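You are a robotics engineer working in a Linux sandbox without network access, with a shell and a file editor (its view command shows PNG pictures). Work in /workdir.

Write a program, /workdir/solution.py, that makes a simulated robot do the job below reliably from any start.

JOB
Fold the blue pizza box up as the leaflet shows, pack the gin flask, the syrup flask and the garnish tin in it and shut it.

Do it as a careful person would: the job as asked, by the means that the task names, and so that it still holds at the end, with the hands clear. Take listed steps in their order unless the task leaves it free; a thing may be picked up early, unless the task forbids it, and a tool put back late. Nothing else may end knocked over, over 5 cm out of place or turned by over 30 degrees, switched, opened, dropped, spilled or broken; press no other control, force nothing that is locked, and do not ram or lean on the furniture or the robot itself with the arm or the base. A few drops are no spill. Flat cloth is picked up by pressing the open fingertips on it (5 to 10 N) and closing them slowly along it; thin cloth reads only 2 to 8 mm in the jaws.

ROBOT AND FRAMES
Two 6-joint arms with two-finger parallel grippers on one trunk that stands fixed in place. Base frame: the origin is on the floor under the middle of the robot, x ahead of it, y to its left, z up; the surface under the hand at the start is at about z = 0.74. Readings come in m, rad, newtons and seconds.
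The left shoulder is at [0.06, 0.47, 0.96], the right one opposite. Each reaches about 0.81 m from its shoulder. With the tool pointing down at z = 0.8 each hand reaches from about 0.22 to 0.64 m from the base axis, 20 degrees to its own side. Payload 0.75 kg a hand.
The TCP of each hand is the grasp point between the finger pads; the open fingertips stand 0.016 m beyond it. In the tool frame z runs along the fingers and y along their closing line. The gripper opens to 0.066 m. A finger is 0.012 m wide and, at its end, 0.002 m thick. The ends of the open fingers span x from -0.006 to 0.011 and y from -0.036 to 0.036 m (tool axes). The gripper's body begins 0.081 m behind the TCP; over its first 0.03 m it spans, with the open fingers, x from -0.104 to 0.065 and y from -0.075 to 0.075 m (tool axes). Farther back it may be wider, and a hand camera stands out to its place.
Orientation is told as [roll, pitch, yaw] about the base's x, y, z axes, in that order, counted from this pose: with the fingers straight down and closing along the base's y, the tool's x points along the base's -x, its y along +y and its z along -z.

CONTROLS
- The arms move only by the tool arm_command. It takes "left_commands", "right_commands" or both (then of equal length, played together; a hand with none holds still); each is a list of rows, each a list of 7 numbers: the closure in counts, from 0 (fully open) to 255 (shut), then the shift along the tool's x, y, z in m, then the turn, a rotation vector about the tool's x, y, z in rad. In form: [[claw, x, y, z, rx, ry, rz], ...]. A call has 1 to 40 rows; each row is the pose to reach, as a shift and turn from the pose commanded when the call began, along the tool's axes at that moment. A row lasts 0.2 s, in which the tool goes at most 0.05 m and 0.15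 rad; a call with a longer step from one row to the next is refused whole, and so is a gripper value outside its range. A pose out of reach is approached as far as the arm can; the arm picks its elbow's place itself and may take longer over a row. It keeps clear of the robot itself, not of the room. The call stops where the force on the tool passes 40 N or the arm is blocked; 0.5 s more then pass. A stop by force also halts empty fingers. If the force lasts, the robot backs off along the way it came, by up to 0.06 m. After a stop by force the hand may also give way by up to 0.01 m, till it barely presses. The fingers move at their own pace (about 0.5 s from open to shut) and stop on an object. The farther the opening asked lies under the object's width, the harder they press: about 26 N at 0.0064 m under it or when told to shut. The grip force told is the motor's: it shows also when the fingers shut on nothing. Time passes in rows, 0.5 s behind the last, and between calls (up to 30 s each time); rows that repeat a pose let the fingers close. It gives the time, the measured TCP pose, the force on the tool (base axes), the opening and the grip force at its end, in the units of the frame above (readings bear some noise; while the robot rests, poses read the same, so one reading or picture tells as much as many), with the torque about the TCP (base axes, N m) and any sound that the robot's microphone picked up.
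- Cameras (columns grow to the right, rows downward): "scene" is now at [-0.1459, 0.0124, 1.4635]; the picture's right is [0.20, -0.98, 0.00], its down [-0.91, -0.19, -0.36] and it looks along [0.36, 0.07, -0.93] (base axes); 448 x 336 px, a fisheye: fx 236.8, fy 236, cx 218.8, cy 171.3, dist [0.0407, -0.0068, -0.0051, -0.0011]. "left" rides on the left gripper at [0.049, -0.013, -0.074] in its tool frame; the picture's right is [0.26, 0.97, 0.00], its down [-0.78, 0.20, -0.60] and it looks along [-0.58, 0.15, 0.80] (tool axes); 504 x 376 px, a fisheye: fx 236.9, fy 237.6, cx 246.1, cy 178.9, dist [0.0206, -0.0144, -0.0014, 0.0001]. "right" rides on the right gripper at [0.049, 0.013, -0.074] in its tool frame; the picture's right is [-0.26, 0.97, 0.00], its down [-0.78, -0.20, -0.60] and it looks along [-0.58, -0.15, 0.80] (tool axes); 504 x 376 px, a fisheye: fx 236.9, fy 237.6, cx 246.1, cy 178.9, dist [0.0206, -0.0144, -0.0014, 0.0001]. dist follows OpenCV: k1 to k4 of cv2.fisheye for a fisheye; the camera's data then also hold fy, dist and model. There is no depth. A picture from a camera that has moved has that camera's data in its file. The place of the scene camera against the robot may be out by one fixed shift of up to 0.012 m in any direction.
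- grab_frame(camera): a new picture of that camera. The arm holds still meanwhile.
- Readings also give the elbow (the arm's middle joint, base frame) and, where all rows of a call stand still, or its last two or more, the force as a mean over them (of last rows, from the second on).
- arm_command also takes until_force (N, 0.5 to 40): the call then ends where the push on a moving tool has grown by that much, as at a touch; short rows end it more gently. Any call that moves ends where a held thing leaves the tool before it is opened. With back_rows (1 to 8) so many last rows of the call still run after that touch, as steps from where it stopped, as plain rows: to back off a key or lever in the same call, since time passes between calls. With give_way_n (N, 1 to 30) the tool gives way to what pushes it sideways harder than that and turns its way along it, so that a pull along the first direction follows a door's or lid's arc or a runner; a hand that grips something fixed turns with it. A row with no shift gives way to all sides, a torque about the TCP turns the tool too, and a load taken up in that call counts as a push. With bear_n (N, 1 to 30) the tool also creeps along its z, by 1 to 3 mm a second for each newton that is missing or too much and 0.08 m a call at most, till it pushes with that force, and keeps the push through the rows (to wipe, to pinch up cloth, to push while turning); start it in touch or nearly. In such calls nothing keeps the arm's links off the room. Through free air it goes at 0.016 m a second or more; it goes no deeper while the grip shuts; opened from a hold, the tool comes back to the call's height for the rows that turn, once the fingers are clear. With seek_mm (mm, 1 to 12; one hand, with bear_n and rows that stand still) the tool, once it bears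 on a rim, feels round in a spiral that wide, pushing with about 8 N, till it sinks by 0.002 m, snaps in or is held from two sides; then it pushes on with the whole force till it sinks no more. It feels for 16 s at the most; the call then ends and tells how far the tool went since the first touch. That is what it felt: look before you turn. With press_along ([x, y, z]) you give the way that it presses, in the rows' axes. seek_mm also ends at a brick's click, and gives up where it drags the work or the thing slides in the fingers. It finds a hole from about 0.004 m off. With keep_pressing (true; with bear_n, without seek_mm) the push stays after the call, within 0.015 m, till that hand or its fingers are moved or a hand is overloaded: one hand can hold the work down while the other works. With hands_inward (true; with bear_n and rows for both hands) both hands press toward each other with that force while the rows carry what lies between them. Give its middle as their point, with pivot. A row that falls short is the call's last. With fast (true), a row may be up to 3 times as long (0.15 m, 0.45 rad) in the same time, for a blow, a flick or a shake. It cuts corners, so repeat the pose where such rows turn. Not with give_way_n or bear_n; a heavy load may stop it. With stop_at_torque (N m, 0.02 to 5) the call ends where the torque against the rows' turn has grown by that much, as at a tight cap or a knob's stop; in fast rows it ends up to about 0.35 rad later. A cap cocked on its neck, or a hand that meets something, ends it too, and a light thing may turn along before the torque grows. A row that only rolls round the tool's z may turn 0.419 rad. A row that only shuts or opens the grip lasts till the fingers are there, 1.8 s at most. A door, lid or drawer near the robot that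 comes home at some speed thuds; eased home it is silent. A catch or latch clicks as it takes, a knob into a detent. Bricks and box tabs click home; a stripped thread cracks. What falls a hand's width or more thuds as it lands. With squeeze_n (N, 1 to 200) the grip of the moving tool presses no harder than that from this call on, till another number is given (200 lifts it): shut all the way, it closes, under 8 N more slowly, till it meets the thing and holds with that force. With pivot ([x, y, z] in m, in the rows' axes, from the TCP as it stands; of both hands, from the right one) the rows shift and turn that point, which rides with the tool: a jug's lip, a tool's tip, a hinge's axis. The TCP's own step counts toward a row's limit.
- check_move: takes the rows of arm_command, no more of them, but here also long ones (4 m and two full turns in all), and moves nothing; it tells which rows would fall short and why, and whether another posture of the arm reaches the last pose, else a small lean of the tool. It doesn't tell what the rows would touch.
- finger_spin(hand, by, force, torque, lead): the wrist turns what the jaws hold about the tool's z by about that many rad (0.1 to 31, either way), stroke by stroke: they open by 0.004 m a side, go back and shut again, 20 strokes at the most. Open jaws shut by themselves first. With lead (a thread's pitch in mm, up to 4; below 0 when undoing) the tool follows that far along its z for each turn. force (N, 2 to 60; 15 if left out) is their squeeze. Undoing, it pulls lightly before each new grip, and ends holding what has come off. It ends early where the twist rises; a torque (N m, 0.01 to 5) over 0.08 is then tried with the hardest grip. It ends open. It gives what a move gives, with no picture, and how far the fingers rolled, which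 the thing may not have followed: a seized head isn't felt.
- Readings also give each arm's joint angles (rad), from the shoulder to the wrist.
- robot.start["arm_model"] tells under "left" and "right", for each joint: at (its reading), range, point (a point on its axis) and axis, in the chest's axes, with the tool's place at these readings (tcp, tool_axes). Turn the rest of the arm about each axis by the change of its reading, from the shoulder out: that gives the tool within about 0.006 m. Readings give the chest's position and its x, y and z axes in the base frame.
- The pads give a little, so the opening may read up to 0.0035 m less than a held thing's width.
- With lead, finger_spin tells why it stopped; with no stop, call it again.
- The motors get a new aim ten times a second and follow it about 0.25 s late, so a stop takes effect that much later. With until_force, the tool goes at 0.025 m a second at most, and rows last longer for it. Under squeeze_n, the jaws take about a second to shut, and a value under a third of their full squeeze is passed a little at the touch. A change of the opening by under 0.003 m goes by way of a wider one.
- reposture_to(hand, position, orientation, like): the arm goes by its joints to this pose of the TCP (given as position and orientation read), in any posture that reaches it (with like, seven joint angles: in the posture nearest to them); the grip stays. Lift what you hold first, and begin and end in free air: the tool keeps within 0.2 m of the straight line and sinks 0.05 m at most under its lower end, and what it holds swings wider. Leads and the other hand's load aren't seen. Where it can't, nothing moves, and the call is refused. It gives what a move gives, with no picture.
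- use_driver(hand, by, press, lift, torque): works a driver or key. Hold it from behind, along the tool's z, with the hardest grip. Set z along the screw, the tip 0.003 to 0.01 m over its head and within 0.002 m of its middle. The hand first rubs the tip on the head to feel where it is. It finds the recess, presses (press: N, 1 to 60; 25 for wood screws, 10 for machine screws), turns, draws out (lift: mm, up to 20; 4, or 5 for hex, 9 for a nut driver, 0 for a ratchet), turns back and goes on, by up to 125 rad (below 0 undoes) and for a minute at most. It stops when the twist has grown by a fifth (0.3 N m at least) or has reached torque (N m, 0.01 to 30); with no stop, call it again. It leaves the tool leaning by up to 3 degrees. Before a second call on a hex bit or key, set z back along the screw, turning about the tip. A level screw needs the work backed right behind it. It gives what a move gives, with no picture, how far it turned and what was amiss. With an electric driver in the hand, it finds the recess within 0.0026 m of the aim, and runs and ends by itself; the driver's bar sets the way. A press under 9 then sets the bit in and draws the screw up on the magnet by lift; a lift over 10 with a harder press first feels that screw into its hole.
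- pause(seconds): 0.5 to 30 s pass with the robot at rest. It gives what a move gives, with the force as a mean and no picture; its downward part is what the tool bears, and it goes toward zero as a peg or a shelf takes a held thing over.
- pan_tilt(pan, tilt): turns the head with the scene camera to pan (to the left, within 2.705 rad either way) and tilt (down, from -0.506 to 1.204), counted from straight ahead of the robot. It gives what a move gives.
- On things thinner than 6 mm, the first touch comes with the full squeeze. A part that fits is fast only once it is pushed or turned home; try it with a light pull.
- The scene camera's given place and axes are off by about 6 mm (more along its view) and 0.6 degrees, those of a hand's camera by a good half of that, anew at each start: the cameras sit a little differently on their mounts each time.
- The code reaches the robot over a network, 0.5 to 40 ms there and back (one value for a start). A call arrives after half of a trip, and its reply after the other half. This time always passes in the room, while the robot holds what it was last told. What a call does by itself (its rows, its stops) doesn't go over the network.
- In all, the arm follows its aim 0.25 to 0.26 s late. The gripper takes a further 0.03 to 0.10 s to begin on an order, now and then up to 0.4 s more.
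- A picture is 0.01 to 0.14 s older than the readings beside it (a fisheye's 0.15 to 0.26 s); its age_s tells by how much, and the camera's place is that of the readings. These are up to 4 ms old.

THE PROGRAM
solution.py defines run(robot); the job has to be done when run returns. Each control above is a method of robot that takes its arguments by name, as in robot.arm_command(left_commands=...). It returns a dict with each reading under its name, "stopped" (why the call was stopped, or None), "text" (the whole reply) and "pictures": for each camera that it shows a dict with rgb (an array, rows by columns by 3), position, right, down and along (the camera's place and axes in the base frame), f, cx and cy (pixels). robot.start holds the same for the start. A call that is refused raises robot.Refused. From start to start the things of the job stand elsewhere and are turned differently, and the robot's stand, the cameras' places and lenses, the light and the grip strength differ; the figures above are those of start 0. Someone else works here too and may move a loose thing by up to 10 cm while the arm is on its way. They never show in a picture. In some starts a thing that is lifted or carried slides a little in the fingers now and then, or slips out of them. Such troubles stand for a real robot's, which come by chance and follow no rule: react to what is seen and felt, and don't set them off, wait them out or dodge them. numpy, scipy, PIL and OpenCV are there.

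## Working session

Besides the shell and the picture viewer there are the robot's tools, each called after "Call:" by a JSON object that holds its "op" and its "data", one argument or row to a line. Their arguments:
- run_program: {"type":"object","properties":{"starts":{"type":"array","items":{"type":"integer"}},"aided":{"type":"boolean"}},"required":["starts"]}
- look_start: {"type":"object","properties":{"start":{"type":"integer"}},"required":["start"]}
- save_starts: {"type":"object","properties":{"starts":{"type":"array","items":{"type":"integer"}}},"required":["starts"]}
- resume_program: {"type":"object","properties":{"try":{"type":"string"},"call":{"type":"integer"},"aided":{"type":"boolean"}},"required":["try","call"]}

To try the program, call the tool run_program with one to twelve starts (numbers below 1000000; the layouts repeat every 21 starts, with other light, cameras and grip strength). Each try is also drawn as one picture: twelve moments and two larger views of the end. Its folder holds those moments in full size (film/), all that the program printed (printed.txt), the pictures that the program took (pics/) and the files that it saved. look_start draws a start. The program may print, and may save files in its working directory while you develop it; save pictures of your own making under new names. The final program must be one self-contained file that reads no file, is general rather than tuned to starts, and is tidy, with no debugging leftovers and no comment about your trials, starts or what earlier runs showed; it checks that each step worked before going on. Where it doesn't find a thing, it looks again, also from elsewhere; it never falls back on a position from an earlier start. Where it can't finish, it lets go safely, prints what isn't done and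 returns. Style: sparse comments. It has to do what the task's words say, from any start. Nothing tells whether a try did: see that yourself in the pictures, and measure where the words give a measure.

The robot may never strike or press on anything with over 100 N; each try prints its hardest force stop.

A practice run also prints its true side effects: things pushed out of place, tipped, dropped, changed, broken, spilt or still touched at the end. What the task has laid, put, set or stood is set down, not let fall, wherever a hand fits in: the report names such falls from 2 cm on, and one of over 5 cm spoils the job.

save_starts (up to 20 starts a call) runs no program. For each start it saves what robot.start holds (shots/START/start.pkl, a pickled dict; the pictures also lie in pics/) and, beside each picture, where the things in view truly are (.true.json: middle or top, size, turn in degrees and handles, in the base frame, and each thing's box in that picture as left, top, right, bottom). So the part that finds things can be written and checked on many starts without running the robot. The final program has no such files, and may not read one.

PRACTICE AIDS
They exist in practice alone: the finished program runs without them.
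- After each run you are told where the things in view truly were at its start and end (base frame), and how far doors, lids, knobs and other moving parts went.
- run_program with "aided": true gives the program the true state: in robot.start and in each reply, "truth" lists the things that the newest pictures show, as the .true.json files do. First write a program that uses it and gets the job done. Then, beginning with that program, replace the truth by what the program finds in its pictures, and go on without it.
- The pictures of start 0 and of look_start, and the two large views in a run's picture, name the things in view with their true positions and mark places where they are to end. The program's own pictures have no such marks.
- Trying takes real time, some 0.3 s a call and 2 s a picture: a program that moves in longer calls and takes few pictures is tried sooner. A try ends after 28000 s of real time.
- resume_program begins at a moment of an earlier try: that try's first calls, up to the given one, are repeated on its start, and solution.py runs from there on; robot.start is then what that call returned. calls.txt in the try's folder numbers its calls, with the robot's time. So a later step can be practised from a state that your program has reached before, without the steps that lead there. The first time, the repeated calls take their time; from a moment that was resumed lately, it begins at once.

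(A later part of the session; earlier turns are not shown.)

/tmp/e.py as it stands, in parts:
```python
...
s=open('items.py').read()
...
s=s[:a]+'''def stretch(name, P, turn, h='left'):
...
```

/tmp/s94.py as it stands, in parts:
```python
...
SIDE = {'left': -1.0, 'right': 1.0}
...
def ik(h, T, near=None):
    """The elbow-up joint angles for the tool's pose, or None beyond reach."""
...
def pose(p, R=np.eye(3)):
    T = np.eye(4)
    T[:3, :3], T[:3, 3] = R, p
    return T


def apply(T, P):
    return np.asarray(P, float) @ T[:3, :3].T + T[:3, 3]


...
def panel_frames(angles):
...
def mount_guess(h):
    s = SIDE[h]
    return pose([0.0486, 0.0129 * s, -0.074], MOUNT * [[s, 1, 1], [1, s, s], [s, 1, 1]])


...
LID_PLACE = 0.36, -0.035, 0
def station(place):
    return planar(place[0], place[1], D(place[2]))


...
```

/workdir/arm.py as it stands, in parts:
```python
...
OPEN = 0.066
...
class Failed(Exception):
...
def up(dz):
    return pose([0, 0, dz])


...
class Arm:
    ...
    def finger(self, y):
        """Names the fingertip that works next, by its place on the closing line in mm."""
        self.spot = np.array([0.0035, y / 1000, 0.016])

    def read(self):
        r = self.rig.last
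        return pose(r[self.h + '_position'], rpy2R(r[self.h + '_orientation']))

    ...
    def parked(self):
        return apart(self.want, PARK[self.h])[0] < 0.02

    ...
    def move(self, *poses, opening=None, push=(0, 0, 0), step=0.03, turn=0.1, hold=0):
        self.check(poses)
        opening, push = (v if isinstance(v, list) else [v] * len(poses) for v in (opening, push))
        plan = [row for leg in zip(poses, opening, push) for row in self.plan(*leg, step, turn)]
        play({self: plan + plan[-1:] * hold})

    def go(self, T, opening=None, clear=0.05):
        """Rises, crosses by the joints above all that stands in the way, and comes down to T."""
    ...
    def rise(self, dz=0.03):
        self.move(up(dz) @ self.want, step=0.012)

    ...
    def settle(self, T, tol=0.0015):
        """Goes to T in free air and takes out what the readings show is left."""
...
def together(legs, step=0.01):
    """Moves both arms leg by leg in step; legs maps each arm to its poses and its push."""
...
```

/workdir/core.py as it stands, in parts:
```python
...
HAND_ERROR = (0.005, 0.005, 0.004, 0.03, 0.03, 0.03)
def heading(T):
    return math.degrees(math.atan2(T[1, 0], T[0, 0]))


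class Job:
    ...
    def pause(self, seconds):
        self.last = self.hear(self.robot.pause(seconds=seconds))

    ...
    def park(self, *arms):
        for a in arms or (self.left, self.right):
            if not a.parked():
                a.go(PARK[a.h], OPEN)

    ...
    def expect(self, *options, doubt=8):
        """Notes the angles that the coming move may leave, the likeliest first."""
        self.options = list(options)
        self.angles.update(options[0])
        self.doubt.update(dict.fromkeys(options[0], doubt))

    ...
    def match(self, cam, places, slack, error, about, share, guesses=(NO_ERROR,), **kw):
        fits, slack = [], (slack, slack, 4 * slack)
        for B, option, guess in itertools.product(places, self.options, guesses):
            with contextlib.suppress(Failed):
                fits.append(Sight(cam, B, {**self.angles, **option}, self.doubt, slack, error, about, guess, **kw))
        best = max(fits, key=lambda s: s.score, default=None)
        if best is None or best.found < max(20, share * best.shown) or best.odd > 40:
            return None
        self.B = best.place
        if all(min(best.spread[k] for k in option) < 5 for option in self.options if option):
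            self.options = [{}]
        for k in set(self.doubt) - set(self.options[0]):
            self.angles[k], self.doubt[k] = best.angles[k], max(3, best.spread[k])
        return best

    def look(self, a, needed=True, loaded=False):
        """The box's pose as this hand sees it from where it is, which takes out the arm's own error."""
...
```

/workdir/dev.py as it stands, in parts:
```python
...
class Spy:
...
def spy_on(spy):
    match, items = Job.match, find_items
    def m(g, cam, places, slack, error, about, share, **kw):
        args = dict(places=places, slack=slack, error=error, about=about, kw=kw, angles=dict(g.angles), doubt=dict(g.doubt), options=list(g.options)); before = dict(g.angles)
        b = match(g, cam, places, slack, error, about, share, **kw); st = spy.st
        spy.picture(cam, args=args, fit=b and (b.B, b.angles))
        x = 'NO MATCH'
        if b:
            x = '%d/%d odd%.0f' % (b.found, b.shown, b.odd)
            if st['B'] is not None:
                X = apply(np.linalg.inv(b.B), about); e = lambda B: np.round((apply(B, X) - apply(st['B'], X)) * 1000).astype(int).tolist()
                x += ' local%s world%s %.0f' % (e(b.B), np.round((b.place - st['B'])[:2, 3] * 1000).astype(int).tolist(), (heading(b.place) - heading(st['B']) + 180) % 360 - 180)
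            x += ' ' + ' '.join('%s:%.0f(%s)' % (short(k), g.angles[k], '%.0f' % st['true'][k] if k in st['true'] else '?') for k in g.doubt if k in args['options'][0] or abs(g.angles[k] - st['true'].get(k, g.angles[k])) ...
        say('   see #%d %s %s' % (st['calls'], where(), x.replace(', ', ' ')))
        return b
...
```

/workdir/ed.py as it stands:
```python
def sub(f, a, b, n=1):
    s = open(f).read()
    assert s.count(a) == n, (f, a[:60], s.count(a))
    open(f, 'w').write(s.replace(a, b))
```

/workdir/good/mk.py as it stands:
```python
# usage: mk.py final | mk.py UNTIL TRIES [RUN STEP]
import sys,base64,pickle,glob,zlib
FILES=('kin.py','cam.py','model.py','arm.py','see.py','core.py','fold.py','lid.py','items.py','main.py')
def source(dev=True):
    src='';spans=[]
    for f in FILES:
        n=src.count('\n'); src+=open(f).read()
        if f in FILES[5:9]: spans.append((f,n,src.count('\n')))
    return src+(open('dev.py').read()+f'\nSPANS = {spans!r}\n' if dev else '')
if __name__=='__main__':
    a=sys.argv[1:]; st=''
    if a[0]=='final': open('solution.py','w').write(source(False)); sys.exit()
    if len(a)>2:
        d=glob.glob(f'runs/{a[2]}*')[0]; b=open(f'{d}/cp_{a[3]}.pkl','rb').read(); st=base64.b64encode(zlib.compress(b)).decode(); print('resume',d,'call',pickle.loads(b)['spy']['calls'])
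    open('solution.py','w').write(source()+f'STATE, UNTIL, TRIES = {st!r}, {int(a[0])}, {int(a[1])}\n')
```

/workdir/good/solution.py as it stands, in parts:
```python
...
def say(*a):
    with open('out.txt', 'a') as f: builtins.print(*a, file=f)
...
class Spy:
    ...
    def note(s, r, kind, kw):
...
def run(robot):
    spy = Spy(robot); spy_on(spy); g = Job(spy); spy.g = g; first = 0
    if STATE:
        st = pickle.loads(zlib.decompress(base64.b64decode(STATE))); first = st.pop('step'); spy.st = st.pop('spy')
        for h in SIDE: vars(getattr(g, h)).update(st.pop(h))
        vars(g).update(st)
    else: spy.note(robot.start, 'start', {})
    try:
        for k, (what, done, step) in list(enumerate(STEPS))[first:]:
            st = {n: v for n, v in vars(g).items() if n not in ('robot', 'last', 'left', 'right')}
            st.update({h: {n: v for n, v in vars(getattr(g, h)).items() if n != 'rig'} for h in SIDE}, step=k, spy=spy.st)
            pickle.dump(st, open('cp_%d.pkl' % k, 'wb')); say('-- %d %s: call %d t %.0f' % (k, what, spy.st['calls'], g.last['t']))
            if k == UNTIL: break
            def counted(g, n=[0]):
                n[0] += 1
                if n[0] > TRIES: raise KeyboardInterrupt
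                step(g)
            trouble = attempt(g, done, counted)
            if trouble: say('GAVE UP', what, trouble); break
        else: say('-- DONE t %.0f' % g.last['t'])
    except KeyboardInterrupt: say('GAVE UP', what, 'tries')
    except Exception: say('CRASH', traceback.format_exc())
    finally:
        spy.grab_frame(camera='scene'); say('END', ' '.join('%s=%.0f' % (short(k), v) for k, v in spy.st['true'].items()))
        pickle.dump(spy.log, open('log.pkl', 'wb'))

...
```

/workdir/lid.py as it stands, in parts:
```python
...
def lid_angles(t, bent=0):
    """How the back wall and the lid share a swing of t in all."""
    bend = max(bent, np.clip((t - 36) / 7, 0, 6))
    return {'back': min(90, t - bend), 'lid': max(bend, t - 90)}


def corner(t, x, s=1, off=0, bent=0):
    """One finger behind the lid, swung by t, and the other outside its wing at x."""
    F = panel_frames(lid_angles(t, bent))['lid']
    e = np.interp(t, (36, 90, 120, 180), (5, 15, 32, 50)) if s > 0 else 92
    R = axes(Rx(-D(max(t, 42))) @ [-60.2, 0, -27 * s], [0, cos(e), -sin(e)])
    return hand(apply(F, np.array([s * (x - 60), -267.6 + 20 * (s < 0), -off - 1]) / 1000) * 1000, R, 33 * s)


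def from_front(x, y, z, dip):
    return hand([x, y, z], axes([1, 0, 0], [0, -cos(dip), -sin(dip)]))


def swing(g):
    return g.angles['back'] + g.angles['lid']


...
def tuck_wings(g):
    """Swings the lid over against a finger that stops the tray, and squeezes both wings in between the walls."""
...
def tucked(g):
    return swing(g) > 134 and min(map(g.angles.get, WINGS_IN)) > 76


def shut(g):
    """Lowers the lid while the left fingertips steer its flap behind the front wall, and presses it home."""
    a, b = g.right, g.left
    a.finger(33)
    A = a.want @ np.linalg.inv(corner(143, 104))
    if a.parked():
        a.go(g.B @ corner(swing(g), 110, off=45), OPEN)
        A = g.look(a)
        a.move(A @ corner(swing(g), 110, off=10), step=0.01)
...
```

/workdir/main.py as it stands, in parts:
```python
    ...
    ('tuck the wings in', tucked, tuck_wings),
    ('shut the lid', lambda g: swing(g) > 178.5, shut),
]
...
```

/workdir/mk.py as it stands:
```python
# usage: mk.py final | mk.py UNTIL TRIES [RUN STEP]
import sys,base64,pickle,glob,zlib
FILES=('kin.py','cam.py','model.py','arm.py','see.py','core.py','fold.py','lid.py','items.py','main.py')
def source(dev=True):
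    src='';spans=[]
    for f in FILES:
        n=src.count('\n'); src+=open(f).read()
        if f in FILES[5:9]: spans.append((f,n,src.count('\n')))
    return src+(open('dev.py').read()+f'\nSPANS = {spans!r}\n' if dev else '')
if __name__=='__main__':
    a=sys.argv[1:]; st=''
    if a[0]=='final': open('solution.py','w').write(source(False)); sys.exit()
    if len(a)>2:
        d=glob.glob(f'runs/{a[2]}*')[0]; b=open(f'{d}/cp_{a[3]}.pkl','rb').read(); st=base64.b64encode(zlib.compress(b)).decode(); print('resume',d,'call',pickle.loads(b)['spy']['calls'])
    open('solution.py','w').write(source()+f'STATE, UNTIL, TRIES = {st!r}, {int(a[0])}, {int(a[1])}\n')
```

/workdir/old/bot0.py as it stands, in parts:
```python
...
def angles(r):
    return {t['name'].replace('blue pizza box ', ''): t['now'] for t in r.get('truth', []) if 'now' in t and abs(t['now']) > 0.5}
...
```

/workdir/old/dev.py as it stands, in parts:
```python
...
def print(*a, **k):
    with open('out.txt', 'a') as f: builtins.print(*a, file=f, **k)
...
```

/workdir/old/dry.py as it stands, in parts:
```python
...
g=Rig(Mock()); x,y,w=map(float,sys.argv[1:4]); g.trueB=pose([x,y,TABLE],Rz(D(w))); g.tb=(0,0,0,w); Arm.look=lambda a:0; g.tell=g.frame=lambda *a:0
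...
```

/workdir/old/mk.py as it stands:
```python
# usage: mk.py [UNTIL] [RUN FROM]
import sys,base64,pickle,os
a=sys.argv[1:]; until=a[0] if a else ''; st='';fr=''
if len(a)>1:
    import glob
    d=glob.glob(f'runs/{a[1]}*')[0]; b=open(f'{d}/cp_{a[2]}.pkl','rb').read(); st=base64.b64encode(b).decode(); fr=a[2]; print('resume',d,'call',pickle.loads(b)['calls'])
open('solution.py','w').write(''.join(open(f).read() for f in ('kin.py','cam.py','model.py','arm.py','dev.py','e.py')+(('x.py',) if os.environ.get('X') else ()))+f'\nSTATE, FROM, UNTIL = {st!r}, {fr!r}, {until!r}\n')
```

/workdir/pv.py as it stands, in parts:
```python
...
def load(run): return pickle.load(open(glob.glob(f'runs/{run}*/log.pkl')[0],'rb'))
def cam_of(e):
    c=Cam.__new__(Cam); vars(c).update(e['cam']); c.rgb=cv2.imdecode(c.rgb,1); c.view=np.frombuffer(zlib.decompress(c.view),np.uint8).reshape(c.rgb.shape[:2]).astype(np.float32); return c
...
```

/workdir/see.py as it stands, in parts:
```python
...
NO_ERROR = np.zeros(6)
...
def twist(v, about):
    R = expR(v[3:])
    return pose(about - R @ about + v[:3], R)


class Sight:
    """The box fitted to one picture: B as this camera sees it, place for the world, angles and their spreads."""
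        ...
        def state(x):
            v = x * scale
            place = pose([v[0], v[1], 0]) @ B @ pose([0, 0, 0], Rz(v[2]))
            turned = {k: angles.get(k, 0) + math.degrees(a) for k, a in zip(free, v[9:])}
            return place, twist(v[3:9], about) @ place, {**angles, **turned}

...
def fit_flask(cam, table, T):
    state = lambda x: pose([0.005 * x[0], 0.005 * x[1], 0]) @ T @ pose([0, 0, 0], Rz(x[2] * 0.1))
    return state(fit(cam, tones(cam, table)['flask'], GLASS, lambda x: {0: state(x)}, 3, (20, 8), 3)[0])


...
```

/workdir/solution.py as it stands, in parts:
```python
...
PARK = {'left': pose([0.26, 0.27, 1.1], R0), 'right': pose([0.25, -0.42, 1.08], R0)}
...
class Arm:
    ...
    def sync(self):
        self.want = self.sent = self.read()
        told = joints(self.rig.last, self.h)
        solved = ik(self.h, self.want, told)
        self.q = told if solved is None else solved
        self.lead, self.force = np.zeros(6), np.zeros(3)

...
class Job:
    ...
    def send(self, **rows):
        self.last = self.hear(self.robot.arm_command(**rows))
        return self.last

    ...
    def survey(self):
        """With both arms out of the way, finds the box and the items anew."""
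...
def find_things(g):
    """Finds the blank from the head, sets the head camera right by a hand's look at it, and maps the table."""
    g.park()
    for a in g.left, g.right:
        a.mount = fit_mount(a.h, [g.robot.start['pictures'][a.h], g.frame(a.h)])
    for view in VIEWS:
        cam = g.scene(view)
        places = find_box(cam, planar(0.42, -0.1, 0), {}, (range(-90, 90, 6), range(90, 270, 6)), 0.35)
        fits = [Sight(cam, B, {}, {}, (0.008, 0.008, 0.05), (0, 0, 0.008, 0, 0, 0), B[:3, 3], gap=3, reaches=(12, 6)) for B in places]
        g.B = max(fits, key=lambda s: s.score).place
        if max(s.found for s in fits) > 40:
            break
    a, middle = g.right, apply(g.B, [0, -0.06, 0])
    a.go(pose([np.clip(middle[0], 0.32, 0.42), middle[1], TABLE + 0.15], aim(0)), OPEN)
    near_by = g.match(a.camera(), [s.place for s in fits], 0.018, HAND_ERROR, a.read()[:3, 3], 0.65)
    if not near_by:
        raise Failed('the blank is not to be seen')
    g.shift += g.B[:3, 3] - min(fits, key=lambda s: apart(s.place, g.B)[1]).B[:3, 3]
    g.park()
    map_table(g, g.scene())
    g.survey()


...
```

```bash
cd /workdir && python3 - <<'E'
from ed import sub
sub('see.py',"lambda x: {0: state(x)}, 3, (20, 8), 3)","lambda x: {0: state(x)}, np.zeros(3), (20, 8), 3)")
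sub('dev.py',"def m(g, cam, places, slack, error, about, share, **kw):","def m(g, cam, places, slack, error, about, share, guesses=(NO_ERROR,), **kw):")
sub('dev.py',"b = match(g, cam, places, slack, error, about, share, **kw)","b = match(g, cam, places, slack, error, about, share, guesses, **kw)")
E
cat > t12.py <<'E'
import sys,glob,copy,os
os.environ['OMP_NUM_THREADS']='1'; os.environ['OPENBLAS_NUM_THREADS']='1'
from pv import *
from multiprocessing import Pool
cv2.setNumThreads(1)
K=float(sys.argv[1])
def one(d):
    L=pickle.load(open(d,'rb')); errs={'left':[],'right':[]}; out=[]; seen=set()
    for e in L:
        if 'args' not in e or 'look' not in e['where'] or e['call'] in seen or not e['fit']: continue
        seen.add(e['call']); A=e['args']; c=cam_of(e); about=A['about']
        h=min(SIDE,key=lambda h:np.linalg.norm((pose(c.p,c.R)@np.linalg.inv(mount_guess(h)))[:3,3]-about))
        q=ik(h,pose(c.p,c.R)@np.linalg.inv(mount_guess(h)))
        if q is None: continue
        def S(c,o,guess,sl):
            try: return Sight(c,A['places'][0],{**A['angles'],**o},A['doubt'],(sl,sl,4*sl),A['error'],about,guess,**A['kw'])
            except Failed: return None
        s0=max(filter(None,[S(c,o,NO_ERROR,A['slack']) for o in A['options']]),key=lambda s:s.score)
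        M=twist(K*s0.error*HAND_ERROR,about); Mi=np.linalg.inv(M)
        C=M@pose(c.p,c.R); c.p,c.R=C[:3,3],C[:3,:3]
        likely=min(errs[h],key=lambda s:np.linalg.norm(s[0]-q),default=(0,NO_ERROR))[1]
        res={}
        for sl in (.005,.015):
            f0=list(filter(None,[S(c,o,NO_ERROR,sl) for o in A['options']])); f1=list(filter(None,[S(c,o,likely,sl) for o in A['options']]))
            for name,fs,lim in (('old',f0,40),('new40',f0+f1,40),('new60',f0+f1,60)):
                b=max(fs,key=lambda s:s.score,default=None)
                if name not in res and b and b.found>=max(20,.65*b.shown) and b.odd<=lim: res[name]=b
            if len(res)==3: break
        if 'new60' in res: errs[h].append((q,res['new60'].error))
        X=apply(np.linalg.inv(s0.B),about)
        dev={k:(round(float(np.linalg.norm(apply(Mi@b.B,X)-about))*1000,1),round(max([abs(b.angles[p]-e['true'].get(p,b.angles[p])) for p in A['doubt']]+[0])),b.found,b.shown,round(b.odd)) for k,b in res.items()}
        out.append((d[5:-8],e['call'],e['where'].split('<')[1],round(s0.odd),dev,float(np.linalg.norm((s0.error*(1+K)-likely))),float(np.linalg.norm(s0.error*(1+K)))))
    return out
if __name__=='__main__':
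    ds=sorted(glob.glob('runs/087_*/log.pkl')+glob.glob('runs/09[0-6]_*/log.pkl'))
    R=sum(Pool(os.cpu_count()).map(one,ds),[]); pickle.dump(R,open('r12_%s.pkl'%sys.argv[1],'wb'))
    print(len(R),'looks; odd pct',np.percentile([r[3] for r in R],[50,90,99,100]),'guess dist',np.mean([r[5] for r in R]),'vs',np.mean([r[6] for r in R]))
    for k in ('old','new40','new60'):
        print(k,'miss',sum(k not in r[4] for r in R),'off>4',sum(k in r[4] and r[4][k][0]>4 for r in R),'angle>12',sum(k in r[4] and r[4][k][1]>12 for r in R))
    for r in R:
        o,n=r[4].get('old'),r[4].get('new60')
        if not o or not n or max(o[0],n[0])>3.5 or abs(o[1]-n[1])>5: print(*r[:4],o,n)
E
nproc; time python3 t12.py 0 | head -40
```

```text
2
556 looks; odd pct [ 3.    8.   21.45 24.  ] guess dist 1.2900463067983894 vs 1.4589406568607375
old miss 0 off>4 0 angle>12 68
new40 miss 0 off>4 6 angle>12 67
new60 miss 0 off>4 6 angle>12 67
087_start22 454 flatten_flap:129 4 (0.0, 10, 169, 175, 4) (3.5, 3, 168, 173, 2)
087_start25 162 fold_side:219 4 (0.0, 15, 168, 168, 4) (4.5, 15, 170, 172, 2)
087_start36 189 fold_side:202 4 (0.0, 27, 68, 92, 4) (5.0, 27, 70, 90, 5)
087_start36 555 carry:74 4 (0.0, 4, 86, 91, 4) (1.2, 24, 86, 89, 4)
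094_start2011 432 flatten_flap:133 6 (0.0, 17, 167, 184, 6) (6.5, 3, 163, 167, 5)
095_start2002 468 carry:91 3 (0.0, 7, 42, 55, 3) (5.4, 7, 45, 50, 2)
095_start2002 549 tuck_wings:187 22 (0.0, 4, 147, 156, 22) (3.9, 3, 146, 151, 21)
095_start2006 188 take_wall:89 24 (0.0, 10, 111, 125, 24) (11.5, 3, 121, 120, 2)
095_start2011 155 fold_side:227 6 (0.0, 14, 165, 169, 6) (5.1, 14, 168, 170, 3)
095_start2011 388 fold_back:60 9 (0.0, 4, 125, 129, 9) (3.7, 4, 127, 133, 10)
real	1m39.578s
user	3m3.650s
sys	0m0.493s
```

```bash
cd /workdir && ls runs/087_*/log.pkl runs/09[0-6]_*/log.pkl | tr '\n' ' '; time python3 t12.py 1 | head -60
```

```text
runs/087_start21/log.pkl runs/087_start22/log.pkl runs/087_start24/log.pkl runs/087_start25/log.pkl runs/087_start33/log.pkl runs/087_start36/log.pkl runs/087_start38/log.pkl runs/087_start39/log.pkl runs/090_start1010/log.pkl runs/090_start1015/log.pkl runs/090_start1023/log.pkl runs/091_start1023/log.pkl runs/092_start1010/log.pkl runs/094_start2002/log.pkl runs/094_start2006/log.pkl runs/094_start2011/log.pkl runs/095_start2002/log.pkl runs/095_start2006/log.pkl runs/095_start2011/log.pkl 556 looks; odd pct [ 3.    8.   21.45 24.  ] guess dist 2.434748090523569 vs 2.917881313721475
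old miss 19 off>4 41 angle>12 70
new40 miss 18 off>4 37 angle>12 69
new60 miss 2 off>4 36 angle>12 69
087_start21 352 fold_wing:84 2 (3.6, 3, 101, 102, 4) (3.6, 3, 101, 102, 4)
087_start22 330 seat_tabs:362 1 (6.0, 3, 85, 93, 2) (6.0, 3, 85, 93, 2)
087_start22 387 fold_wing:74 10 (4.7, 5, 197, 200, 26) (4.7, 5, 197, 200, 26)
087_start22 408 fold_flap:95 4 (4.3, 5, 137, 141, 7) (4.5, 5, 137, 139, 6)
087_start22 426 flatten_flap:117 13 None None
087_start22 435 flatten_flap:129 2 (4.2, 3, 168, 170, 6) (4.2, 3, 168, 170, 6)
087_start22 454 flatten_flap:129 4 (4.6, 3, 167, 173, 7) (2.6, 9, 171, 174, 10)
087_start22 463 flatten_flap:117 1 (3.1, 12, 157, 163, 3) (11.1, 6, 216, 220, 5)
087_start22 472 flatten_flap:129 3 (7.2, 3, 167, 170, 6) (7.8, 3, 168, 173, 5)
087_start22 491 flatten_flap:129 2 (3.9, 14, 171, 172, 7) (3.9, 14, 171, 172, 7)
087_start25 213 fold_side:202 4 (4.6, 24, 54, 82, 1) (4.6, 24, 54, 82, 1)
087_start25 343 roll_front:301 5 (3.9, 4, 77, 84, 6) (2.6, 5, 83, 92, 7)
087_start25 411 fold_wing:84 5 (4.5, 4, 124, 125, 9) (4.1, 4, 131, 130, 10)
087_start25 460 flatten_flap:117 4 (3.9, 4, 121, 124, 9) (3.9, 4, 121, 124, 9)
087_start25 484 carry:74 2 (4.2, 3, 86, 89, 3) (0.4, 3, 88, 87, 5)
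087_start33 461 carry:74 2 (10.8, 4, 40, 38, 3) (10.8, 4, 40, 38, 3)
087_start33 524 shut:232 20 None None
087_start33 532 shut:241 13 None (0.2, 3, 158, 156, 50)
087_start36 128 fold_side:202 7 (5.9, 14, 89, 95, 14) (5.5, 14, 89, 94, 15)
087_start36 141 fold_side:219 8 (3.8, 31, 131, 147, 19) (3.8, 31, 131, 147, 19)
087_start36 147 take_wall:83 3 (1.7, 30, 105, 130, 10) (3.7, 27, 108, 133, 9)
087_start36 374 seat_tabs:362 3 (5.8, 4, 92, 96, 9) (6.5, 3, 92, 96, 9)
087_start36 391 fold_back:41 9 (4.9, 0, 167, 214, 21) (0.3, 1, 158, 162, 24)
087_start36 414 fold_wing:74 6 (14.4, 55, 107, 124, 8) (14.4, 55, 107, 124, 8)
087_start36 435 fold_wing:74 9 (2.5, 4, 179, 182, 26) (3.6, 4, 182, 183, 26)
087_start36 587 tuck_wings:167 15 (8.7, 5, 143, 155, 38) (0.2, 6, 146, 151, 53)
087_start36 619 shut:232 19 None (1.5, 3, 174, 174, 58)
087_start36 627 shut:241 15 None (0.3, 3, 156, 154, 59)
090_start1010 79 press:28 16 None (0.2, 0, 107, 120, 58)
090_start1010 157 press:28 15 None (1.6, 2, 98, 131, 46)
090_start1010 172 fold_side:210 3 (1.7, 13, 62, 89, 7) (3.8, 11, 62, 89, 7)
090_start1010 265 press:28 21 (5.2, 3, 131, 198, 32) (0.4, 3, 200, 205, 41)
090_start1010 294 raise_front:273 20 (16.4, 3, 75, 91, 14) (10.2, 3, 87, 96, 22)
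090_start1010 302 roll_front:312 24 (35.7, 5, 54, 63, 20) (23.0, 4, 63, 74, 48)
090_start1010 337 fold_back:41 14 (8.2, 3, 99, 133, 19) (0.3, 1, 132, 133, 32)
090_start1010 416 flatten_flap:120 10 (5.8, 3, 173, 182, 14) (5.8, 3, 173, 182, 14)
090_start1010 425 flatten_flap:133 6 (2.3, 8, 180, 183, 11) (5.1, 3, 178, 183, 6)
090_start1010 442 flatten_flap:133 1 (4.0, 18, 169, 175, 4) (4.0, 18, 169, 175, 4)
090_start1010 482 carry:74 8 (4.7, 4, 82, 86, 19) (1.5, 4, 86, 84, 22)
090_start1010 501 carry:74 9 (9.5, 2, 69, 80, 21) (9.5, 2, 69, 80, 21)
090_start1010 525 tuck_wings:171 20 (14.6, 4, 136, 155, 40) (14.6, 4, 136, 155, 40)
090_start1010 554 shut:236 23 None (0.6, 4, 164, 165, 57)
090_start1010 562 shut:245 18 None (0.4, 3, 172, 170, 57)
090_start1015 137 press:28 16 (24.4, 3, 86, 121, 6) (1.4, 3, 109, 122, 51)
090_start1015 158 press:28 17 None (1.4, 4, 108, 139, 55)
090_start1015 518 carry:74 4 (15.0, 10, 40, 39, 4) (15.0, 10, 40, 39, 4)
090_start1015 563 tuck_wings:186 21 None (9.7, 10, 141, 164, 49)
092_start1010 491 tuck_wings:171 22 (18.8, 4, 141, 161, 39) (21.1, 3, 144, 159, 38)
092_start1010 520 shut:236 17 None (1.2, 5, 156, 181, 57)
092_start1010 528 shut:245 16 None (0.5, 3, 169, 168, 57)
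094_start2002 91 press:28 17 None (0.9, 0, 110, 126, 57)
094_start2002 146 press:28 17 (19.6, 4, 94, 113, 13) (1.3, 4, 117, 118, 55)
094_start2002 167 press:28 18 None (1.0, 4, 124, 148, 59)
094_start2006 173 take_wall:89 20 (10.0, 4, 121, 121, 9) (10.0, 4, 121, 121, 9)
094_start2006 479 carry:82 5 (4.9, 3, 66, 68, 15) (4.9, 3, 66, 68, 15)
094_start2011 171 fold_side:210 1 (4.1, 5, 71, 84, 2) (4.7, 5, 72, 83, 2)
real	1m41.941s
user	3m6.918s
sys	0m0.339s
```

```bash
cd /workdir && cat > e2.py <<'E'
from ed import sub
sub('core.py',"best.found < max(20, share * best.shown) or best.odd > 40:","best.found < max(20, share * best.shown) or best.odd > (60 if any(error) else 40):")
s=open('lid.py').read(); s=s[:s.index('def shut(g):')]
s+='''def push_back(g):
    """The left fingertips push the tray square and back to the lid's working place."""
    b, B = g.left, g.B
    b.finger(0)
    b.go(B @ from_front(0, 160, 70, 40), OPEN)
    b.settle(B @ from_front(0, 130, 45, 40))
    seen = g.look(b)
    goal = station((g.B[0, 3], min(g.B[1, 3] - 0.006, LID_PLACE[1]), 0))
    there = seen @ np.linalg.inv(g.B) @ goal
    b.move(seen @ from_front(0, 112, 30, 40), there @ from_front(0, 98, 30, 40), step=0.005)
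    b.move(there @ from_front(0, 130, 45, 40), step=0.01)
    g.B = goal
    g.look(b)


def shut(g):
    """Lowers the lid while the left fingertips steer its flap behind the front wall, and presses it home."""
    a, b = g.right, g.left
    a.finger(33)
    if a.parked():
        if g.B[1, 3] > LID_PLACE[1] + 0.015 or abs(heading(g.B)) > 6:
            push_back(g)
        a.go(g.B @ corner(swing(g), 110, off=45), OPEN)
        A = g.look(a)
        a.move(A @ corner(swing(g), 110, off=12), A @ corner(swing(g), 104, off=3), step=0.008)

    def lower(*angles):
        """The right hand's way on from where it now meets the lid."""
        return [a.want @ np.linalg.inv(corner(swing(g), 104)) @ corner(t, 104) for t in angles]

    def steer(t, out=0):
        _, y, z = apply(panel_frames({**lid_angles(t), 'flap': 102})['flap'], [0, -0.359, 0]) * 1000
        return B @ from_front(0, y + out, max(z, 66), 25)

    if swing(g) < 157:
        a.move(*lower(swing(g) / 2 + 79, 158), step=0.008, push=(0, 0, -2))
        g.expect(lid_angles(158), doubt=4)
    B = g.B
    b.finger(0)
    b.go(steer(swing(g), 70), OPEN)
    b.settle(steer(swing(g), 40))
    B, t0 = g.look(b, needed=False), swing(g)
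    if t0 < 170:
        if t0 > 163:
            # The flap's edge may stand on the wall, and slides off it only without a load.
            a.move(*lower(t0 - 3))
            g.angles['lid'] -= 3
        b.move(steer(t0, 15), steer(t0), step=0.005)
        way = np.linspace(t0, 172, 5)[1:]
        together({a: (lower(*way), (0, 0, -4)), b: (list(map(steer, way)), (0, 0, 0))}, 0.004)
        g.expect(lid_angles(173), lid_angles(166), doubt=4)
        b.move(steer(172, 25), step=0.01)
    b.move(up(0.04) @ steer(172, 70), step=0.01)
    g.look(b)
    if swing(g) < 168.5:
        raise Failed('the flap stands on the wall')
    way = lower(swing(g) / 2 + 90, 180)
    g.expect(lid_angles(179), lid_angles(swing(g)), doubt=4)
    a.move(*way, push=(0, 0, -14), step=0.005)
    g.pause(10)
    a.rise(0.08)
    g.look(b)
    g.park()
'''
open('lid.py','w').write(s)
sub('main.py',"lambda g: swing(g) > 178.5, shut),","lambda g: swing(g) > 178.5, lambda g: shut(g) if tucked(g) else tuck_wings(g)),")
E
python3 e2.py; grep -h "shut:.*lid=\|shut:.*see\|see.*shut" runs/090_start1015/out.txt runs/087_start38/out.txt | cut -c1-200
```

```text
#578 shut:232 r[33 9 91] o66 f0.0 lid=72
   see #585 look:89<shut:236 103/132 odd29 local[-19 -1 -15] world[-21 -4] -4 back:93(91) lid:70(73) w+:94(87)
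#587 shut:240 l[-20 92 46] o66 f0.1 r[35 18 65] o66 f0.0 lid=86 flap=93
#589 shut:242 r[38 23 53] o66 f0.2 lid=92
   see #593 look:89<shut:245 150/149 odd27 local[-21 -1 -13] world[-24 -2] -3 back:90(90) lid:91(92) w+:94(88)
#544 shut:228 r[46 4 99] o66 f0.0 lid=66
   see #551 look:89<shut:232 143/146 odd4 local[-1 -3 0] world[-3 -1] -1 back:93(91) lid:64(67)
#553 shut:236 l[-3 85 60] o66 f0.1 r[46 12 77] o66 f0.4 lid=78
#554 shut:237 l[-4 154 106] o66 f0.0 lid=80 w-=88 w+=88 flap=96 gin=395,-16,-177,0,14
#555 shut:238 r[45 14 51] o66 f1.6 lid=92
   see #559 look:89<shut:241 159/158 odd1 local[-3 -1 -1] world[-5 -1] -1 back:90(90) lid:91(92)
```

```bash
cd /workdir && cat > e3.py <<'E'
s=open('lid.py').read(); s=s[:s.index('def shut(g):')]
s+='''def shut(g):
    """Lowers the lid while the left fingertips steer its flap behind the front wall, and presses it home."""
    a, b = g.right, g.left
    by_touch = lambda: a.want @ np.linalg.inv(corner(swing(g), 104))
    A, high = by_touch(), swing(g) < 157
    a.finger(33)
    if a.parked():
        if g.B[1, 3] > LID_PLACE[1] + 0.015 or abs(heading(g.B)) > 6:
            push_back(g)
        a.go(g.B @ corner(swing(g), 110, off=45), OPEN)
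        A = g.look(a)
        a.move(A @ corner(swing(g), 110, off=10), step=0.01)
    if high:
        a.move(*[A @ corner(t, 104) for t in np.linspace(swing(g), 158, 3)], step=0.008, push=(0, 0, -2))
        g.expect(lid_angles(158), doubt=4)

    def steer(t, out=0):
        _, y, z = apply(panel_frames({**lid_angles(t), 'flap': 102})['flap'], [0, -0.359, 0]) * 1000
        return B @ from_front(0, y + out, max(z, 66), 25)

    B = g.B
    b.finger(0)
    b.go(steer(swing(g), 70), OPEN)
    b.settle(steer(swing(g), 40))
    B, t0 = g.look(b, needed=False), min(swing(g), 172)
    A = by_touch() if high else A
    if t0 < 170:
        if t0 > 163:
            # The flap's edge may stand on the wall, and slides off it only without a load.
            a.move(A @ corner(t0, 104, off=5), step=0.005)
        b.move(steer(t0, 15), steer(t0), step=0.005)
        way = np.linspace(t0, 172, 5)[1:]
        g.expect(lid_angles(173), lid_angles(166), doubt=4)
        together({a: ([A @ corner(t, 104) for t in way], (0, 0, -4)), b: (list(map(steer, way)), (0, 0, 0))}, 0.004)
    b.move(steer(172, 25), up(0.04) @ steer(172, 70), step=0.01)
    g.look(b)
    if swing(g) < 168.5:
        raise Failed('the flap stands on the wall')
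    g.expect(lid_angles(179), lid_angles(170), doubt=4)
    a.move(A @ corner(176, 104), A @ corner(180, 108), push=(0, 0, -14), step=0.005)
    g.pause(10)
    a.rise(0.08)
    g.look(b)
    g.park()
'''
open('lid.py','w').write(s)
E
python3 e3.py; python3 dry.py 7 2 15 -u 99 2>&1 | cut -c1-300; python3 mk.py 99 8
```

```text
7
   t 832 calls 327 cpu 5 {}
2
   t 854 calls 340 cpu 8 {}
15
   t 885 calls 352 cpu 7 {}
```

Call:
{"op": "run_program", "data": {
  "starts": [2023,1010,36],
  "aided": true
}}

```text
start 2023: the program ran to its end; ended at 1069 s after 557 calls; force stops 1, the hardest at 40 N; side effects: none; picture: runs/098_start2023/film.png
truly, at the start (base frame, m): blue pizza box middle [0.445, -0.097, 0.741], turned -167.0 degrees; gin flask middle [0.304, 0.135, 0.751], turned 140.0 degrees; blue pizza box inside top [0.445, -0.099, 0.743], turned -167.0 degrees; syrup flask middle [0.336, 0.238, 0.751], turned 76.0 degrees; garnish tin middle [0.448, 0.203, 0.752], turned 19.0 degrees; blue pizza box inner wall middle [0.404, 0.077, 0.741], turned to 0.0 degrees (shut 90.0, open 0.0); blue pizza box right front ear middle [0.303, -0.005, 0.741], turned to -0.0 degrees (shut 90.0, open 0.0); blue pizza box right side middle [0.331, -0.124, 0.741], turned to 0.0 degrees (shut 90.0, open 0.0); blue pizza box wall top middle [0.411, 0.05, 0.741], turned to -0.0 degrees (shut 90.0, open 0.0); blue pizza box front wall middle [0.417, 0.022, 0.741], turned to -0.0 degrees (shut 90.0, open 0.0); blue pizza box left front ear middle [0.531, 0.048, 0.741], turned to -0.0 degrees (shut 90.0, open 0.0); blue pizza box right back ear middle [0.359, -0.243, 0.741], turned to 0.0 degrees (shut 90.0, open 0.0); siphon spout middle [0.492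, 0.48, 0.778], turned -90.0 degrees; blue pizza box back wall middle [0.473, -0.217, 0.741], turned to -0.0 degrees (shut 90.0, open 0.0); riser tube middle [0.49, 0.58, 0.831], turned -90.0 degrees; blue pizza box left side middle [0.559, -0.071, 0.741], turned to 0.0 degrees (shut 90.0, open 0.0)
truly, at the end (base frame, m): blue pizza box middle [0.365, -0.025, 0.741], turned -173.0 degrees; blue pizza box inside top [0.366, -0.026, 0.743], turned -173.0 degrees; blue pizza box wall top middle [0.353, 0.068, 0.793], turned to 81.7 degrees (shut 90.0, open 0.0); blue pizza box front wall middle [0.353, 0.071, 0.767], turned to 89.5 degrees (shut 90.0, open 0.0); blue pizza box inner wall middle [0.354, 0.064, 0.768], turned to 97.4 degrees (shut 90.0, open 0.0); siphon spout middle [0.492, 0.48, 0.778], turned -90.0 degrees
truly, parts that move: blue pizza box inner wall turns from 90 (shut) to 0 (open) degrees: 0 at the start, 0 to 109.4 on the way, 97.4 at the end; blue pizza box right front ear turns from 90 (shut) to 0 (open) degrees: -0 at the start, -59.8 to 143.1 on the way, 89.6 at the end; blue pizza box right side turns from 90 (shut) to 0 (open) degrees: 0 at the start, 0 to 155.2 on the way, 89.9 at the end; blue pizza box wall top turns from 90 (shut) to 0 (open) degrees: -0 at the start, -0.4 to 98.4 on the way, 81.7 at the end; blue pizza box front wall turns from 90 (shut) to 0 (open) degrees: -0 at the start, -3.9 to 90.5 on the way, 89.5 at the end; blue pizza box left front ear turns from 90 (shut) to 0 (open) degrees: -0 at the start, -74.3 to 144 on the way, 89.6 at the end; blue pizza box right back ear turns from 90 (shut) to 0 (open) degrees: 0 at the start, -59.8 to 155.1 on the way, 92 at the end; blue pizza box back wall turns from 90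 (shut) to 0 (open) degrees: -0 at the start, -2.7 to 90.6 on the way, 90.5 at the end

start 1010: the program ran to its end; ended at 1045 s after 554 calls; force stops 3, the hardest at 40 N; side effects: none; picture: runs/098_start1010/film.png
truly, at the start (base frame, m): blue pizza box middle [0.329, -0.241, 0.741], turned 172.0 degrees; gin flask middle [0.393, 0.144, 0.751], turned 102.0 degrees; blue pizza box inside top [0.328, -0.243, 0.743], turned 172.0 degrees; syrup flask middle [0.372, 0.036, 0.751], turned 99.0 degrees; garnish tin middle [0.528, 0.018, 0.752], turned -57.0 degrees; blue pizza box left back ear middle [0.427, -0.378, 0.741], turned to 0.0 degrees (shut 90.0, open 0.0); blue pizza box back wall middle [0.311, -0.362, 0.741], turned to -0.0 degrees (shut 90.0, open 0.0); blue pizza box inner wall middle [0.354, -0.063, 0.741], turned to 0.0 degrees (shut 90.0, open 0.0); blue pizza box left side middle [0.445, -0.257, 0.741], turned to 0.0 degrees (shut 90.0, open 0.0); blue pizza box wall top middle [0.35, -0.091, 0.741], turned to -0.0 degrees (shut 90.0, open 0.0); blue pizza box left lid wing middle [0.4, -0.496, 0.741], turned to 0.0 degrees (shut 90.0, open 0.0); blue pizza box front wall middle [0.346, -0.12, 0.741], turned to -0.0 degrees (shut 90.0, open 0.0); blue pizza box lid middle [0.295, -0.478, 0.741], turned to 0.0 degrees (shut 90.0, open 0.0); blue pizza box right front ear middle [0.23, -0.103, 0.741], turned to -0.0 degrees (shut 90.0, open 0.0); blue pizza box right back ear middle [0.196, -0.345, 0.741], turned to 0.0 degrees (shut 90.0, open 0.0); blue pizza box left front ear middle [0.462, -0.136, 0.741], turned to -0.0 degrees (shut 90.0, open 0.0)
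truly, at the end (base frame, m): blue pizza box middle [0.361, -0.033, 0.741], turned -179.0 degrees; blue pizza box inside top [0.361, -0.035, 0.743], turned -179.0 degrees; blue pizza box wall top middle [0.359, 0.061, 0.793], turned to 81.8 degrees (shut 90.0, open 0.0); riser tube middle [0.49, 0.48, 0.831], turned -90.0 degrees; siphon spout middle [0.492, 0.38, 0.778], turned -90.0 degrees; blue pizza box front wall middle [0.359, 0.064, 0.767], turned to 89.5 degrees (shut 90.0, open 0.0); blue pizza box inner wall middle [0.359, 0.057, 0.768], turned to 97.3 degrees (shut 90.0, open 0.0); drying block middle [0.49, 0.43, 0.76], turned -90.0 degrees; blue pizza box back wall middle [0.363, -0.129, 0.767], turned to 90.5 degrees (shut 90.0, open 0.0)
truly, parts that move: blue pizza box left back ear turns from 90 (shut) to 0 (open) degrees: 0 at the start, -76.7 to 156.7 on the way, 93 at the end; blue pizza box back wall turns from 90 (shut) to 0 (open) degrees: -0 at the start, -2.6 to 90.6 on the way, 90.5 at the end; blue pizza box inner wall turns from 90 (shut) to 0 (open) degrees: 0 at the start, 0 to 110.2 on the way, 97.3 at the end; blue pizza box left side turns from 90 (shut) to 0 (open) degrees: 0 at the start, 0 to 160.5 on the way, 89.9 at the end; blue pizza box wall top turns from 90 (shut) to 0 (open) degrees: -0 at the start, -0.3 to 98.3 on the way, 81.8 at the end; blue pizza box left lid wing turns from 90 (shut) to 0 (open) degrees: 0 at the start, 0 to 108.3 on the way, 88 at the end; blue pizza box front wall turns from 90 (shut) to 0 (open) degrees: -0 at the start, -3.7 to 90.5 on the way, 89.5 at the end; blue pizza box lid turns from 90 (shut) to 0 (open) degrees: 0 at the start, -3.6 to 91.6 on the way, 91.6 at the end

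start 36: the program ran to its end; ended at 1122 s after 604 calls; force stops 1, the hardest at 40 N; side effects: none; picture: runs/098_start36/film.png
truly, at the start (base frame, m): blue pizza box middle [0.363, -0.332, 0.741], turned 174.0 degrees; gin flask middle [0.411, 0.114, 0.751], turned 103.0 degrees; blue pizza box inside top [0.363, -0.334, 0.743], turned 174.0 degrees; syrup flask middle [0.588, -0.061, 0.751], turned -165.0 degrees; garnish tin middle [0.412, -0.07, 0.752], turned -99.0 degrees; blue pizza box back wall middle [0.351, -0.454, 0.741], turned to -0.0 degrees (shut 90.0, open 0.0); blue pizza box left side middle [0.48, -0.345, 0.741], turned to 0.0 degrees (shut 90.0, open 0.0); blue pizza box left back ear middle [0.467, -0.466, 0.741], turned to 0.0 degrees (shut 90.0, open 0.0); blue pizza box right side middle [0.247, -0.32, 0.741], turned to 0.0 degrees (shut 90.0, open 0.0); blue pizza box right back ear middle [0.234, -0.441, 0.741], turned to 0.0 degrees (shut 90.0, open 0.0); blue pizza box front wall middle [0.376, -0.211, 0.741], turned to -0.0 degrees (shut 90.0, open 0.0); blue pizza box inner wall middle [0.382, -0.154, 0.741], turned to 0.0 degrees (shut 90.0, open 0.0); blue pizza box lid middle [0.338, -0.57, 0.741], turned to 0.0 degrees (shut 90.0, open 0.0); blue pizza box left front ear middle [0.492, -0.223, 0.741], turned to -0.0 degrees (shut 90.0, open 0.0); blue pizza box wall top middle [0.379, -0.182, 0.741], turned to -0.0 degrees (shut 90.0, open 0.0); blue pizza box left lid wing middle [0.445, -0.585, 0.741], turned to 0.0 degrees (shut 90.0, open 0.0)
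truly, at the end (base frame, m): blue pizza box middle [0.355, -0.039, 0.741], turned -179.0 degrees; blue pizza box inside top [0.355, -0.04, 0.743], turned -179.0 degrees; riser tube middle [0.49, 0.43, 0.831], turned -90.0 degrees; blue pizza box wall top middle [0.354, 0.055, 0.793], turned to 84.8 degrees (shut 90.0, open 0.0); siphon spout middle [0.492, 0.33, 0.778], turned -90.0 degrees; blue pizza box front wall middle [0.354, 0.058, 0.767], turned to 89.5 degrees (shut 90.0, open 0.0); blue pizza box inner wall middle [0.354, 0.051, 0.768], turned to 94.4 degrees (shut 90.0, open 0.0); drying block middle [0.49, 0.38, 0.76], turned -90.0 degrees; blue pizza box back wall middle [0.357, -0.135, 0.767], turned to 90.5 degrees (shut 90.0, open 0.0)
truly, parts that move: blue pizza box back wall turns from 90 (shut) to 0 (open) degrees: -0 at the start, -2.6 to 90.6 on the way, 90.5 at the end; blue pizza box left side turns from 90 (shut) to 0 (open) degrees: 0 at the start, 0 to 160.2 on the way, 90.9 at the end; blue pizza box left back ear turns from 90 (shut) to 0 (open) degrees: 0 at the start, -75.7 to 156.6 on the way, 92.9 at the end; blue pizza box right side turns from 90 (shut) to 0 (open) degrees: 0 at the start, 0 to 157.2 on the way, 91.4 at the end; blue pizza box right back ear turns from 90 (shut) to 0 (open) degrees: 0 at the start, -66.5 to 154.4 on the way, 91.7 at the end; blue pizza box front wall turns from 90 (shut) to 0 (open) degrees: -0 at the start, -5.1 to 90.6 on the way, 89.5 at the end; blue pizza box inner wall turns from 90 (shut) to 0 (open) degrees: 0 at the start, 0 to 99.1 on the way, 94.4 at the end; blue pizza box lid turns from 90 (shut) to 0 (open) degrees: 0 at the start, -2.4 to 91.6 on the way, 91.6 at the end
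Could not lay the blank ready this time: the gin flask slipped from the fingers.
```

```bash
cd /workdir; for d in runs/098_*; do echo "== $d"; grep -E "FAILED|NO MATCH|^-- DONE|GAVE|CRASH" $d/out.txt | cut -c1-160; awk '/^-- 1[0-9] tuck/{f=1} f' $d/out.txt | grep -E "see|shut:.*(lid|flap|box)=|END" | sed -E 's/look:[0-9]+<//; s/ (gin|syr|gar)=[^ ]*//g; s/ o66 f[0-9.]+//g' | cut -c1-170; done; grep -n -B14 -A10 "slipped" runs/098_start36/out.txt | cut -c1-200 | head -60
```

```text
== runs/098_start1010
   FAILED squeeze:305<roll_front:340 stopped in row 3 (left hand): the force on the tool passed its limit at 40 N (the readings are from after the stop); the co
-- DONE t 1045
   see #511 tuck_wings:172 149/152 odd20 local[14 2 8] world[12 4] 3 flap:100(93)
   see #522 tuck_wings:187 164/164 odd10 local[-1 1 -1] world[4 6] 3 back:95(91) lid:40(42) flap:100(93)
   see #535 tuck_wings:207 150/152 odd10 local[-1 -2 4] world[5 0] 4 back:89(90) lid:51(50) w+:87(89) w-:92(90) flap:100(93)
#536 shut:244 r[58 2 94] lid=69
   see #541 shut:255 161/162 odd20 local[14 2 9] world[14 2] 4 back:93(91) lid:66(70) flap:100(93)
#542 shut:261 l[19 86 96] flap=111
#543 shut:264 l[23 90 71] r[59 7 70] lid=84 w-=88 flap=125
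#544 shut:265 l[14 156 113] lid=87 flap=93
   see #546 shut:266 150/153 odd21 local[18 5 10] world[21 4] 3 back:96(90) lid:81(87) flap:100(93)
#547 shut:270 r[58 15 54] F[-16 -13 18] lid=92
   see #551 shut:273 167/166 odd14 local[18 4 10] world[24 4] 3 back:90(90) lid:91(92) flap:100(92)
END e+-=93 back=90 inner=97 s+=90 top=82 w+=88 front=90 lid=92 e-+=90 e--=92 e++=90 s-=91 w-=88 flap=92
== runs/098_start2023
-- DONE t 1069
   see #499 hold:10 81/91 odd0 local[7 -13 1] world[-3 -12] -5 flap:101(94)
   see #513 tuck_wings:172 173/173 odd36 local[-16 -2 -13] world[-11 -6] -3 flap:102(94)
   see #524 tuck_wings:187 144/151 odd17 local[-9 -9 1] world[-10 -9] -3 back:89(90) lid:35(35)
   see #536 tuck_wings:207 160/159 odd11 local[-2 -5 -3] world[-16 -7] -5 back:92(90) lid:55(56) w+:95(88) w-:88(88)
#537 shut:244 r[36 4 95] lid=69
   see #544 shut:255 138/139 odd38 local[-21 -3 -17] world[-24 -5] -5 back:94(91) lid:66(70) w+:93(88)
#545 shut:261 l[-19 85 66] flap=105
#546 shut:264 l[-16 89 44] r[38 11 72] lid=82 flap=111
#547 shut:265 l[-12 157 94] lid=85 flap=94
   see #549 shut:266 141/141 odd25 local[-20 0 -13] world[-28 -3] -4 back:93(90) lid:83(85) w+:93(88)
#550 shut:270 r[40 15 54] lid=92
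   see #554 shut:273 151/151 odd24 local[-22 -1 -14] world[-31 -3] -4 back:90(90) lid:91(92) w+:93(88)
END inner=97 e-+=90 s-=90 top=82 front=90 e++=90 e--=92 back=90 s+=90 w-=88 lid=92 flap=94 e+-=92 w+=88
== runs/098_start36
   FAILED set_down:113<carry:95 the gin flask slipped from the fingers
-- DONE t 1122
   see #558 tuck_wings:172 150/152 odd16 local[8 -6 11] world[8 0] 1 
   see #569 tuck_wings:187 175/176 odd7 local[6 7 1] world[6 6] 0 back:96(90) lid:37(41)
   see #583 tuck_wings:207 162/162 odd6 local[0 2 -2] world[7 2] 2 back:93(90) lid:49(52) w+:92(90) w-:88(90)
#584 shut:244 r[54 6 102] lid=67
   see #591 shut:255 203/207 odd17 local[11 -9 14] world[10 -4] 1 back:90(91) lid:68(68)
#592 shut:261 l[15 73 107] flap=120
#593 shut:264 l[16 80 76] r[55 13 75] lid=83 w-=88 flap=133
#594 shut:265 l[10 147 120] lid=86 w+=88 flap=94
   see #596 shut:266 141/147 odd19 local[15 -4 13] world[13 -3] 0 back:94(90) lid:82(86)
#597 shut:270 r[54 19 57] lid=92
   see #601 shut:273 163/162 odd14 local[14 -4 13] world[14 -4] 0 back:90(90) lid:91(92)
END back=90 s+=91 e+-=93 s-=91 e--=92 front=90 inner=94 lid=92 e++=90 top=85 w+=88 e-+=90 w-=88 flap=94
7-#11 park:49<find_things:158 r[-107 -100 328] o66 f0.1
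8-   see #13 watch:102<survey:107 149/151 odd2 local[1 0 0] world[1 0] -0 
9-   items #14 survey:111<find_things:160 gin[7 6 -3] syr[7 1 5] gar[0 4 0]
10--- 1 lay the blank ready: call 14 t 17
11-#15 carry:76<make_room:240 l[18 456 89] o66 f0.1
12-   items #17 spot:50<carry:77 gin[-2 6 -3]
13-   item gin[-5 4 1] z0
14-#18 carry:83<make_room:240 l[4 454 42] o66 f0.1
15-#19 carry:83<make_room:240 l[6 456 42] o66 f0.1
16-#20 carry:84<make_room:240 l[6 457 8] o66 f0.0
17-#21 carry:85<make_room:240 l[6 457 7] o39 f33.1
18-#22 carry:88<make_room:240 l[8 456 51] o0 f25.6 gin=414,111,96,0,11 !stopped in row 4 (left hand): the held thing left the tool; the commanded pose is now the measured one
19-#23 carry:88<make_room:240 l[11 456 53] o0 f25.8 r[-107 -100 331] o66 f0.0
20-#24 carry:89<make_room:240 l[23 467 52] o0 f26.2
21:   FAILED set_down:113<carry:95 the gin flask slipped from the fingers
22-#25 let_go:126 l[24 467 53] o30 f0.2
23-#26 let_go:127 l[23 467 56] o30 f0.1
24-#27 let_go:128 l[23 469 107] o30 f0.0
25-#28 park:49<let_go:129 l[-170 591 350] o66 f0.0
26-   see #29 watch:102<survey:107 148/150 odd0 local[1 0 0] world[1 0] 0 
27-   items #30 survey:111 gin[7 6 4] syr[7 1 -5] gar[0 4 0]
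28-#31 carry:76<make_room:241 r[181 269 80] o66 f0.0
29-   items #33 spot:50<carry:77 syr[4 1 -5]
30-   item syr[3 -1 -1] z0
31-#34 carry:83<make_room:241 r[189 286 40] o66 f0.0
```

```bash
cd /workdir && sed -n '548,570p' runs/097_start2023/calls.txt | cut -c1-60 | tr '\n' ';'; python3 mk.py 99 8 098_start2023 19 && python3 - <<'E'
s=open('solution.py').read()
old="    else: spy.note(robot.start, 'start', {})\n"
new='''        for a in g.left, g.right:
            r = g.send(**{a.h + '_commands': [[0, 0.015 * k, 0, 0, 0, 0, 0] for k in (1, 2, 3)], 'until_force': 0.5}); say('stop:', r['stopped'])
            g.left.sync(); g.right.sync(); a.grip = 0
        for a in g.left, g.right: a.move(up(0.03) @ PARK[a.h], PARK[a.h])
        g.B = station((0.348, -0.03, 0)); g.expect(lid_angles(166), lid_angles(179), doubt=4); g.survey()
'''+old
assert old in s
open('solution.py','w').write(s.replace(old,new)); open('resume_a.py','w').write(s.replace(old,new))
E
```

```text
548 1039.4 s arm_command;549 1040.4 s pause;550 1040.4 s grab_frame;551 1042.8 s arm_command;552 1045.3 s arm_command;553 1047.8 s arm_command;554 1049.4 s arm_command;555 1050.9 s arm_command;556 1061.4 s pause;557 1063.4 s arm_command;558 1064.4 s pause;559 1064.4 s grab_frame;560 1065.6 s arm_command;561 1067.2 s arm_command;562 1068.1 s arm_command;563 1070.4 s arm_command;564 1076.2 s arm_command;565 1081.2 s arm_command;566 1081.2 s grab_frame;567 1081.6 s grab_frame;568 1083.4 s pan_tilt;569 1084.4 s pause;570 1084.4 s grab_frame;resume runs/098_start2023 call 536
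```

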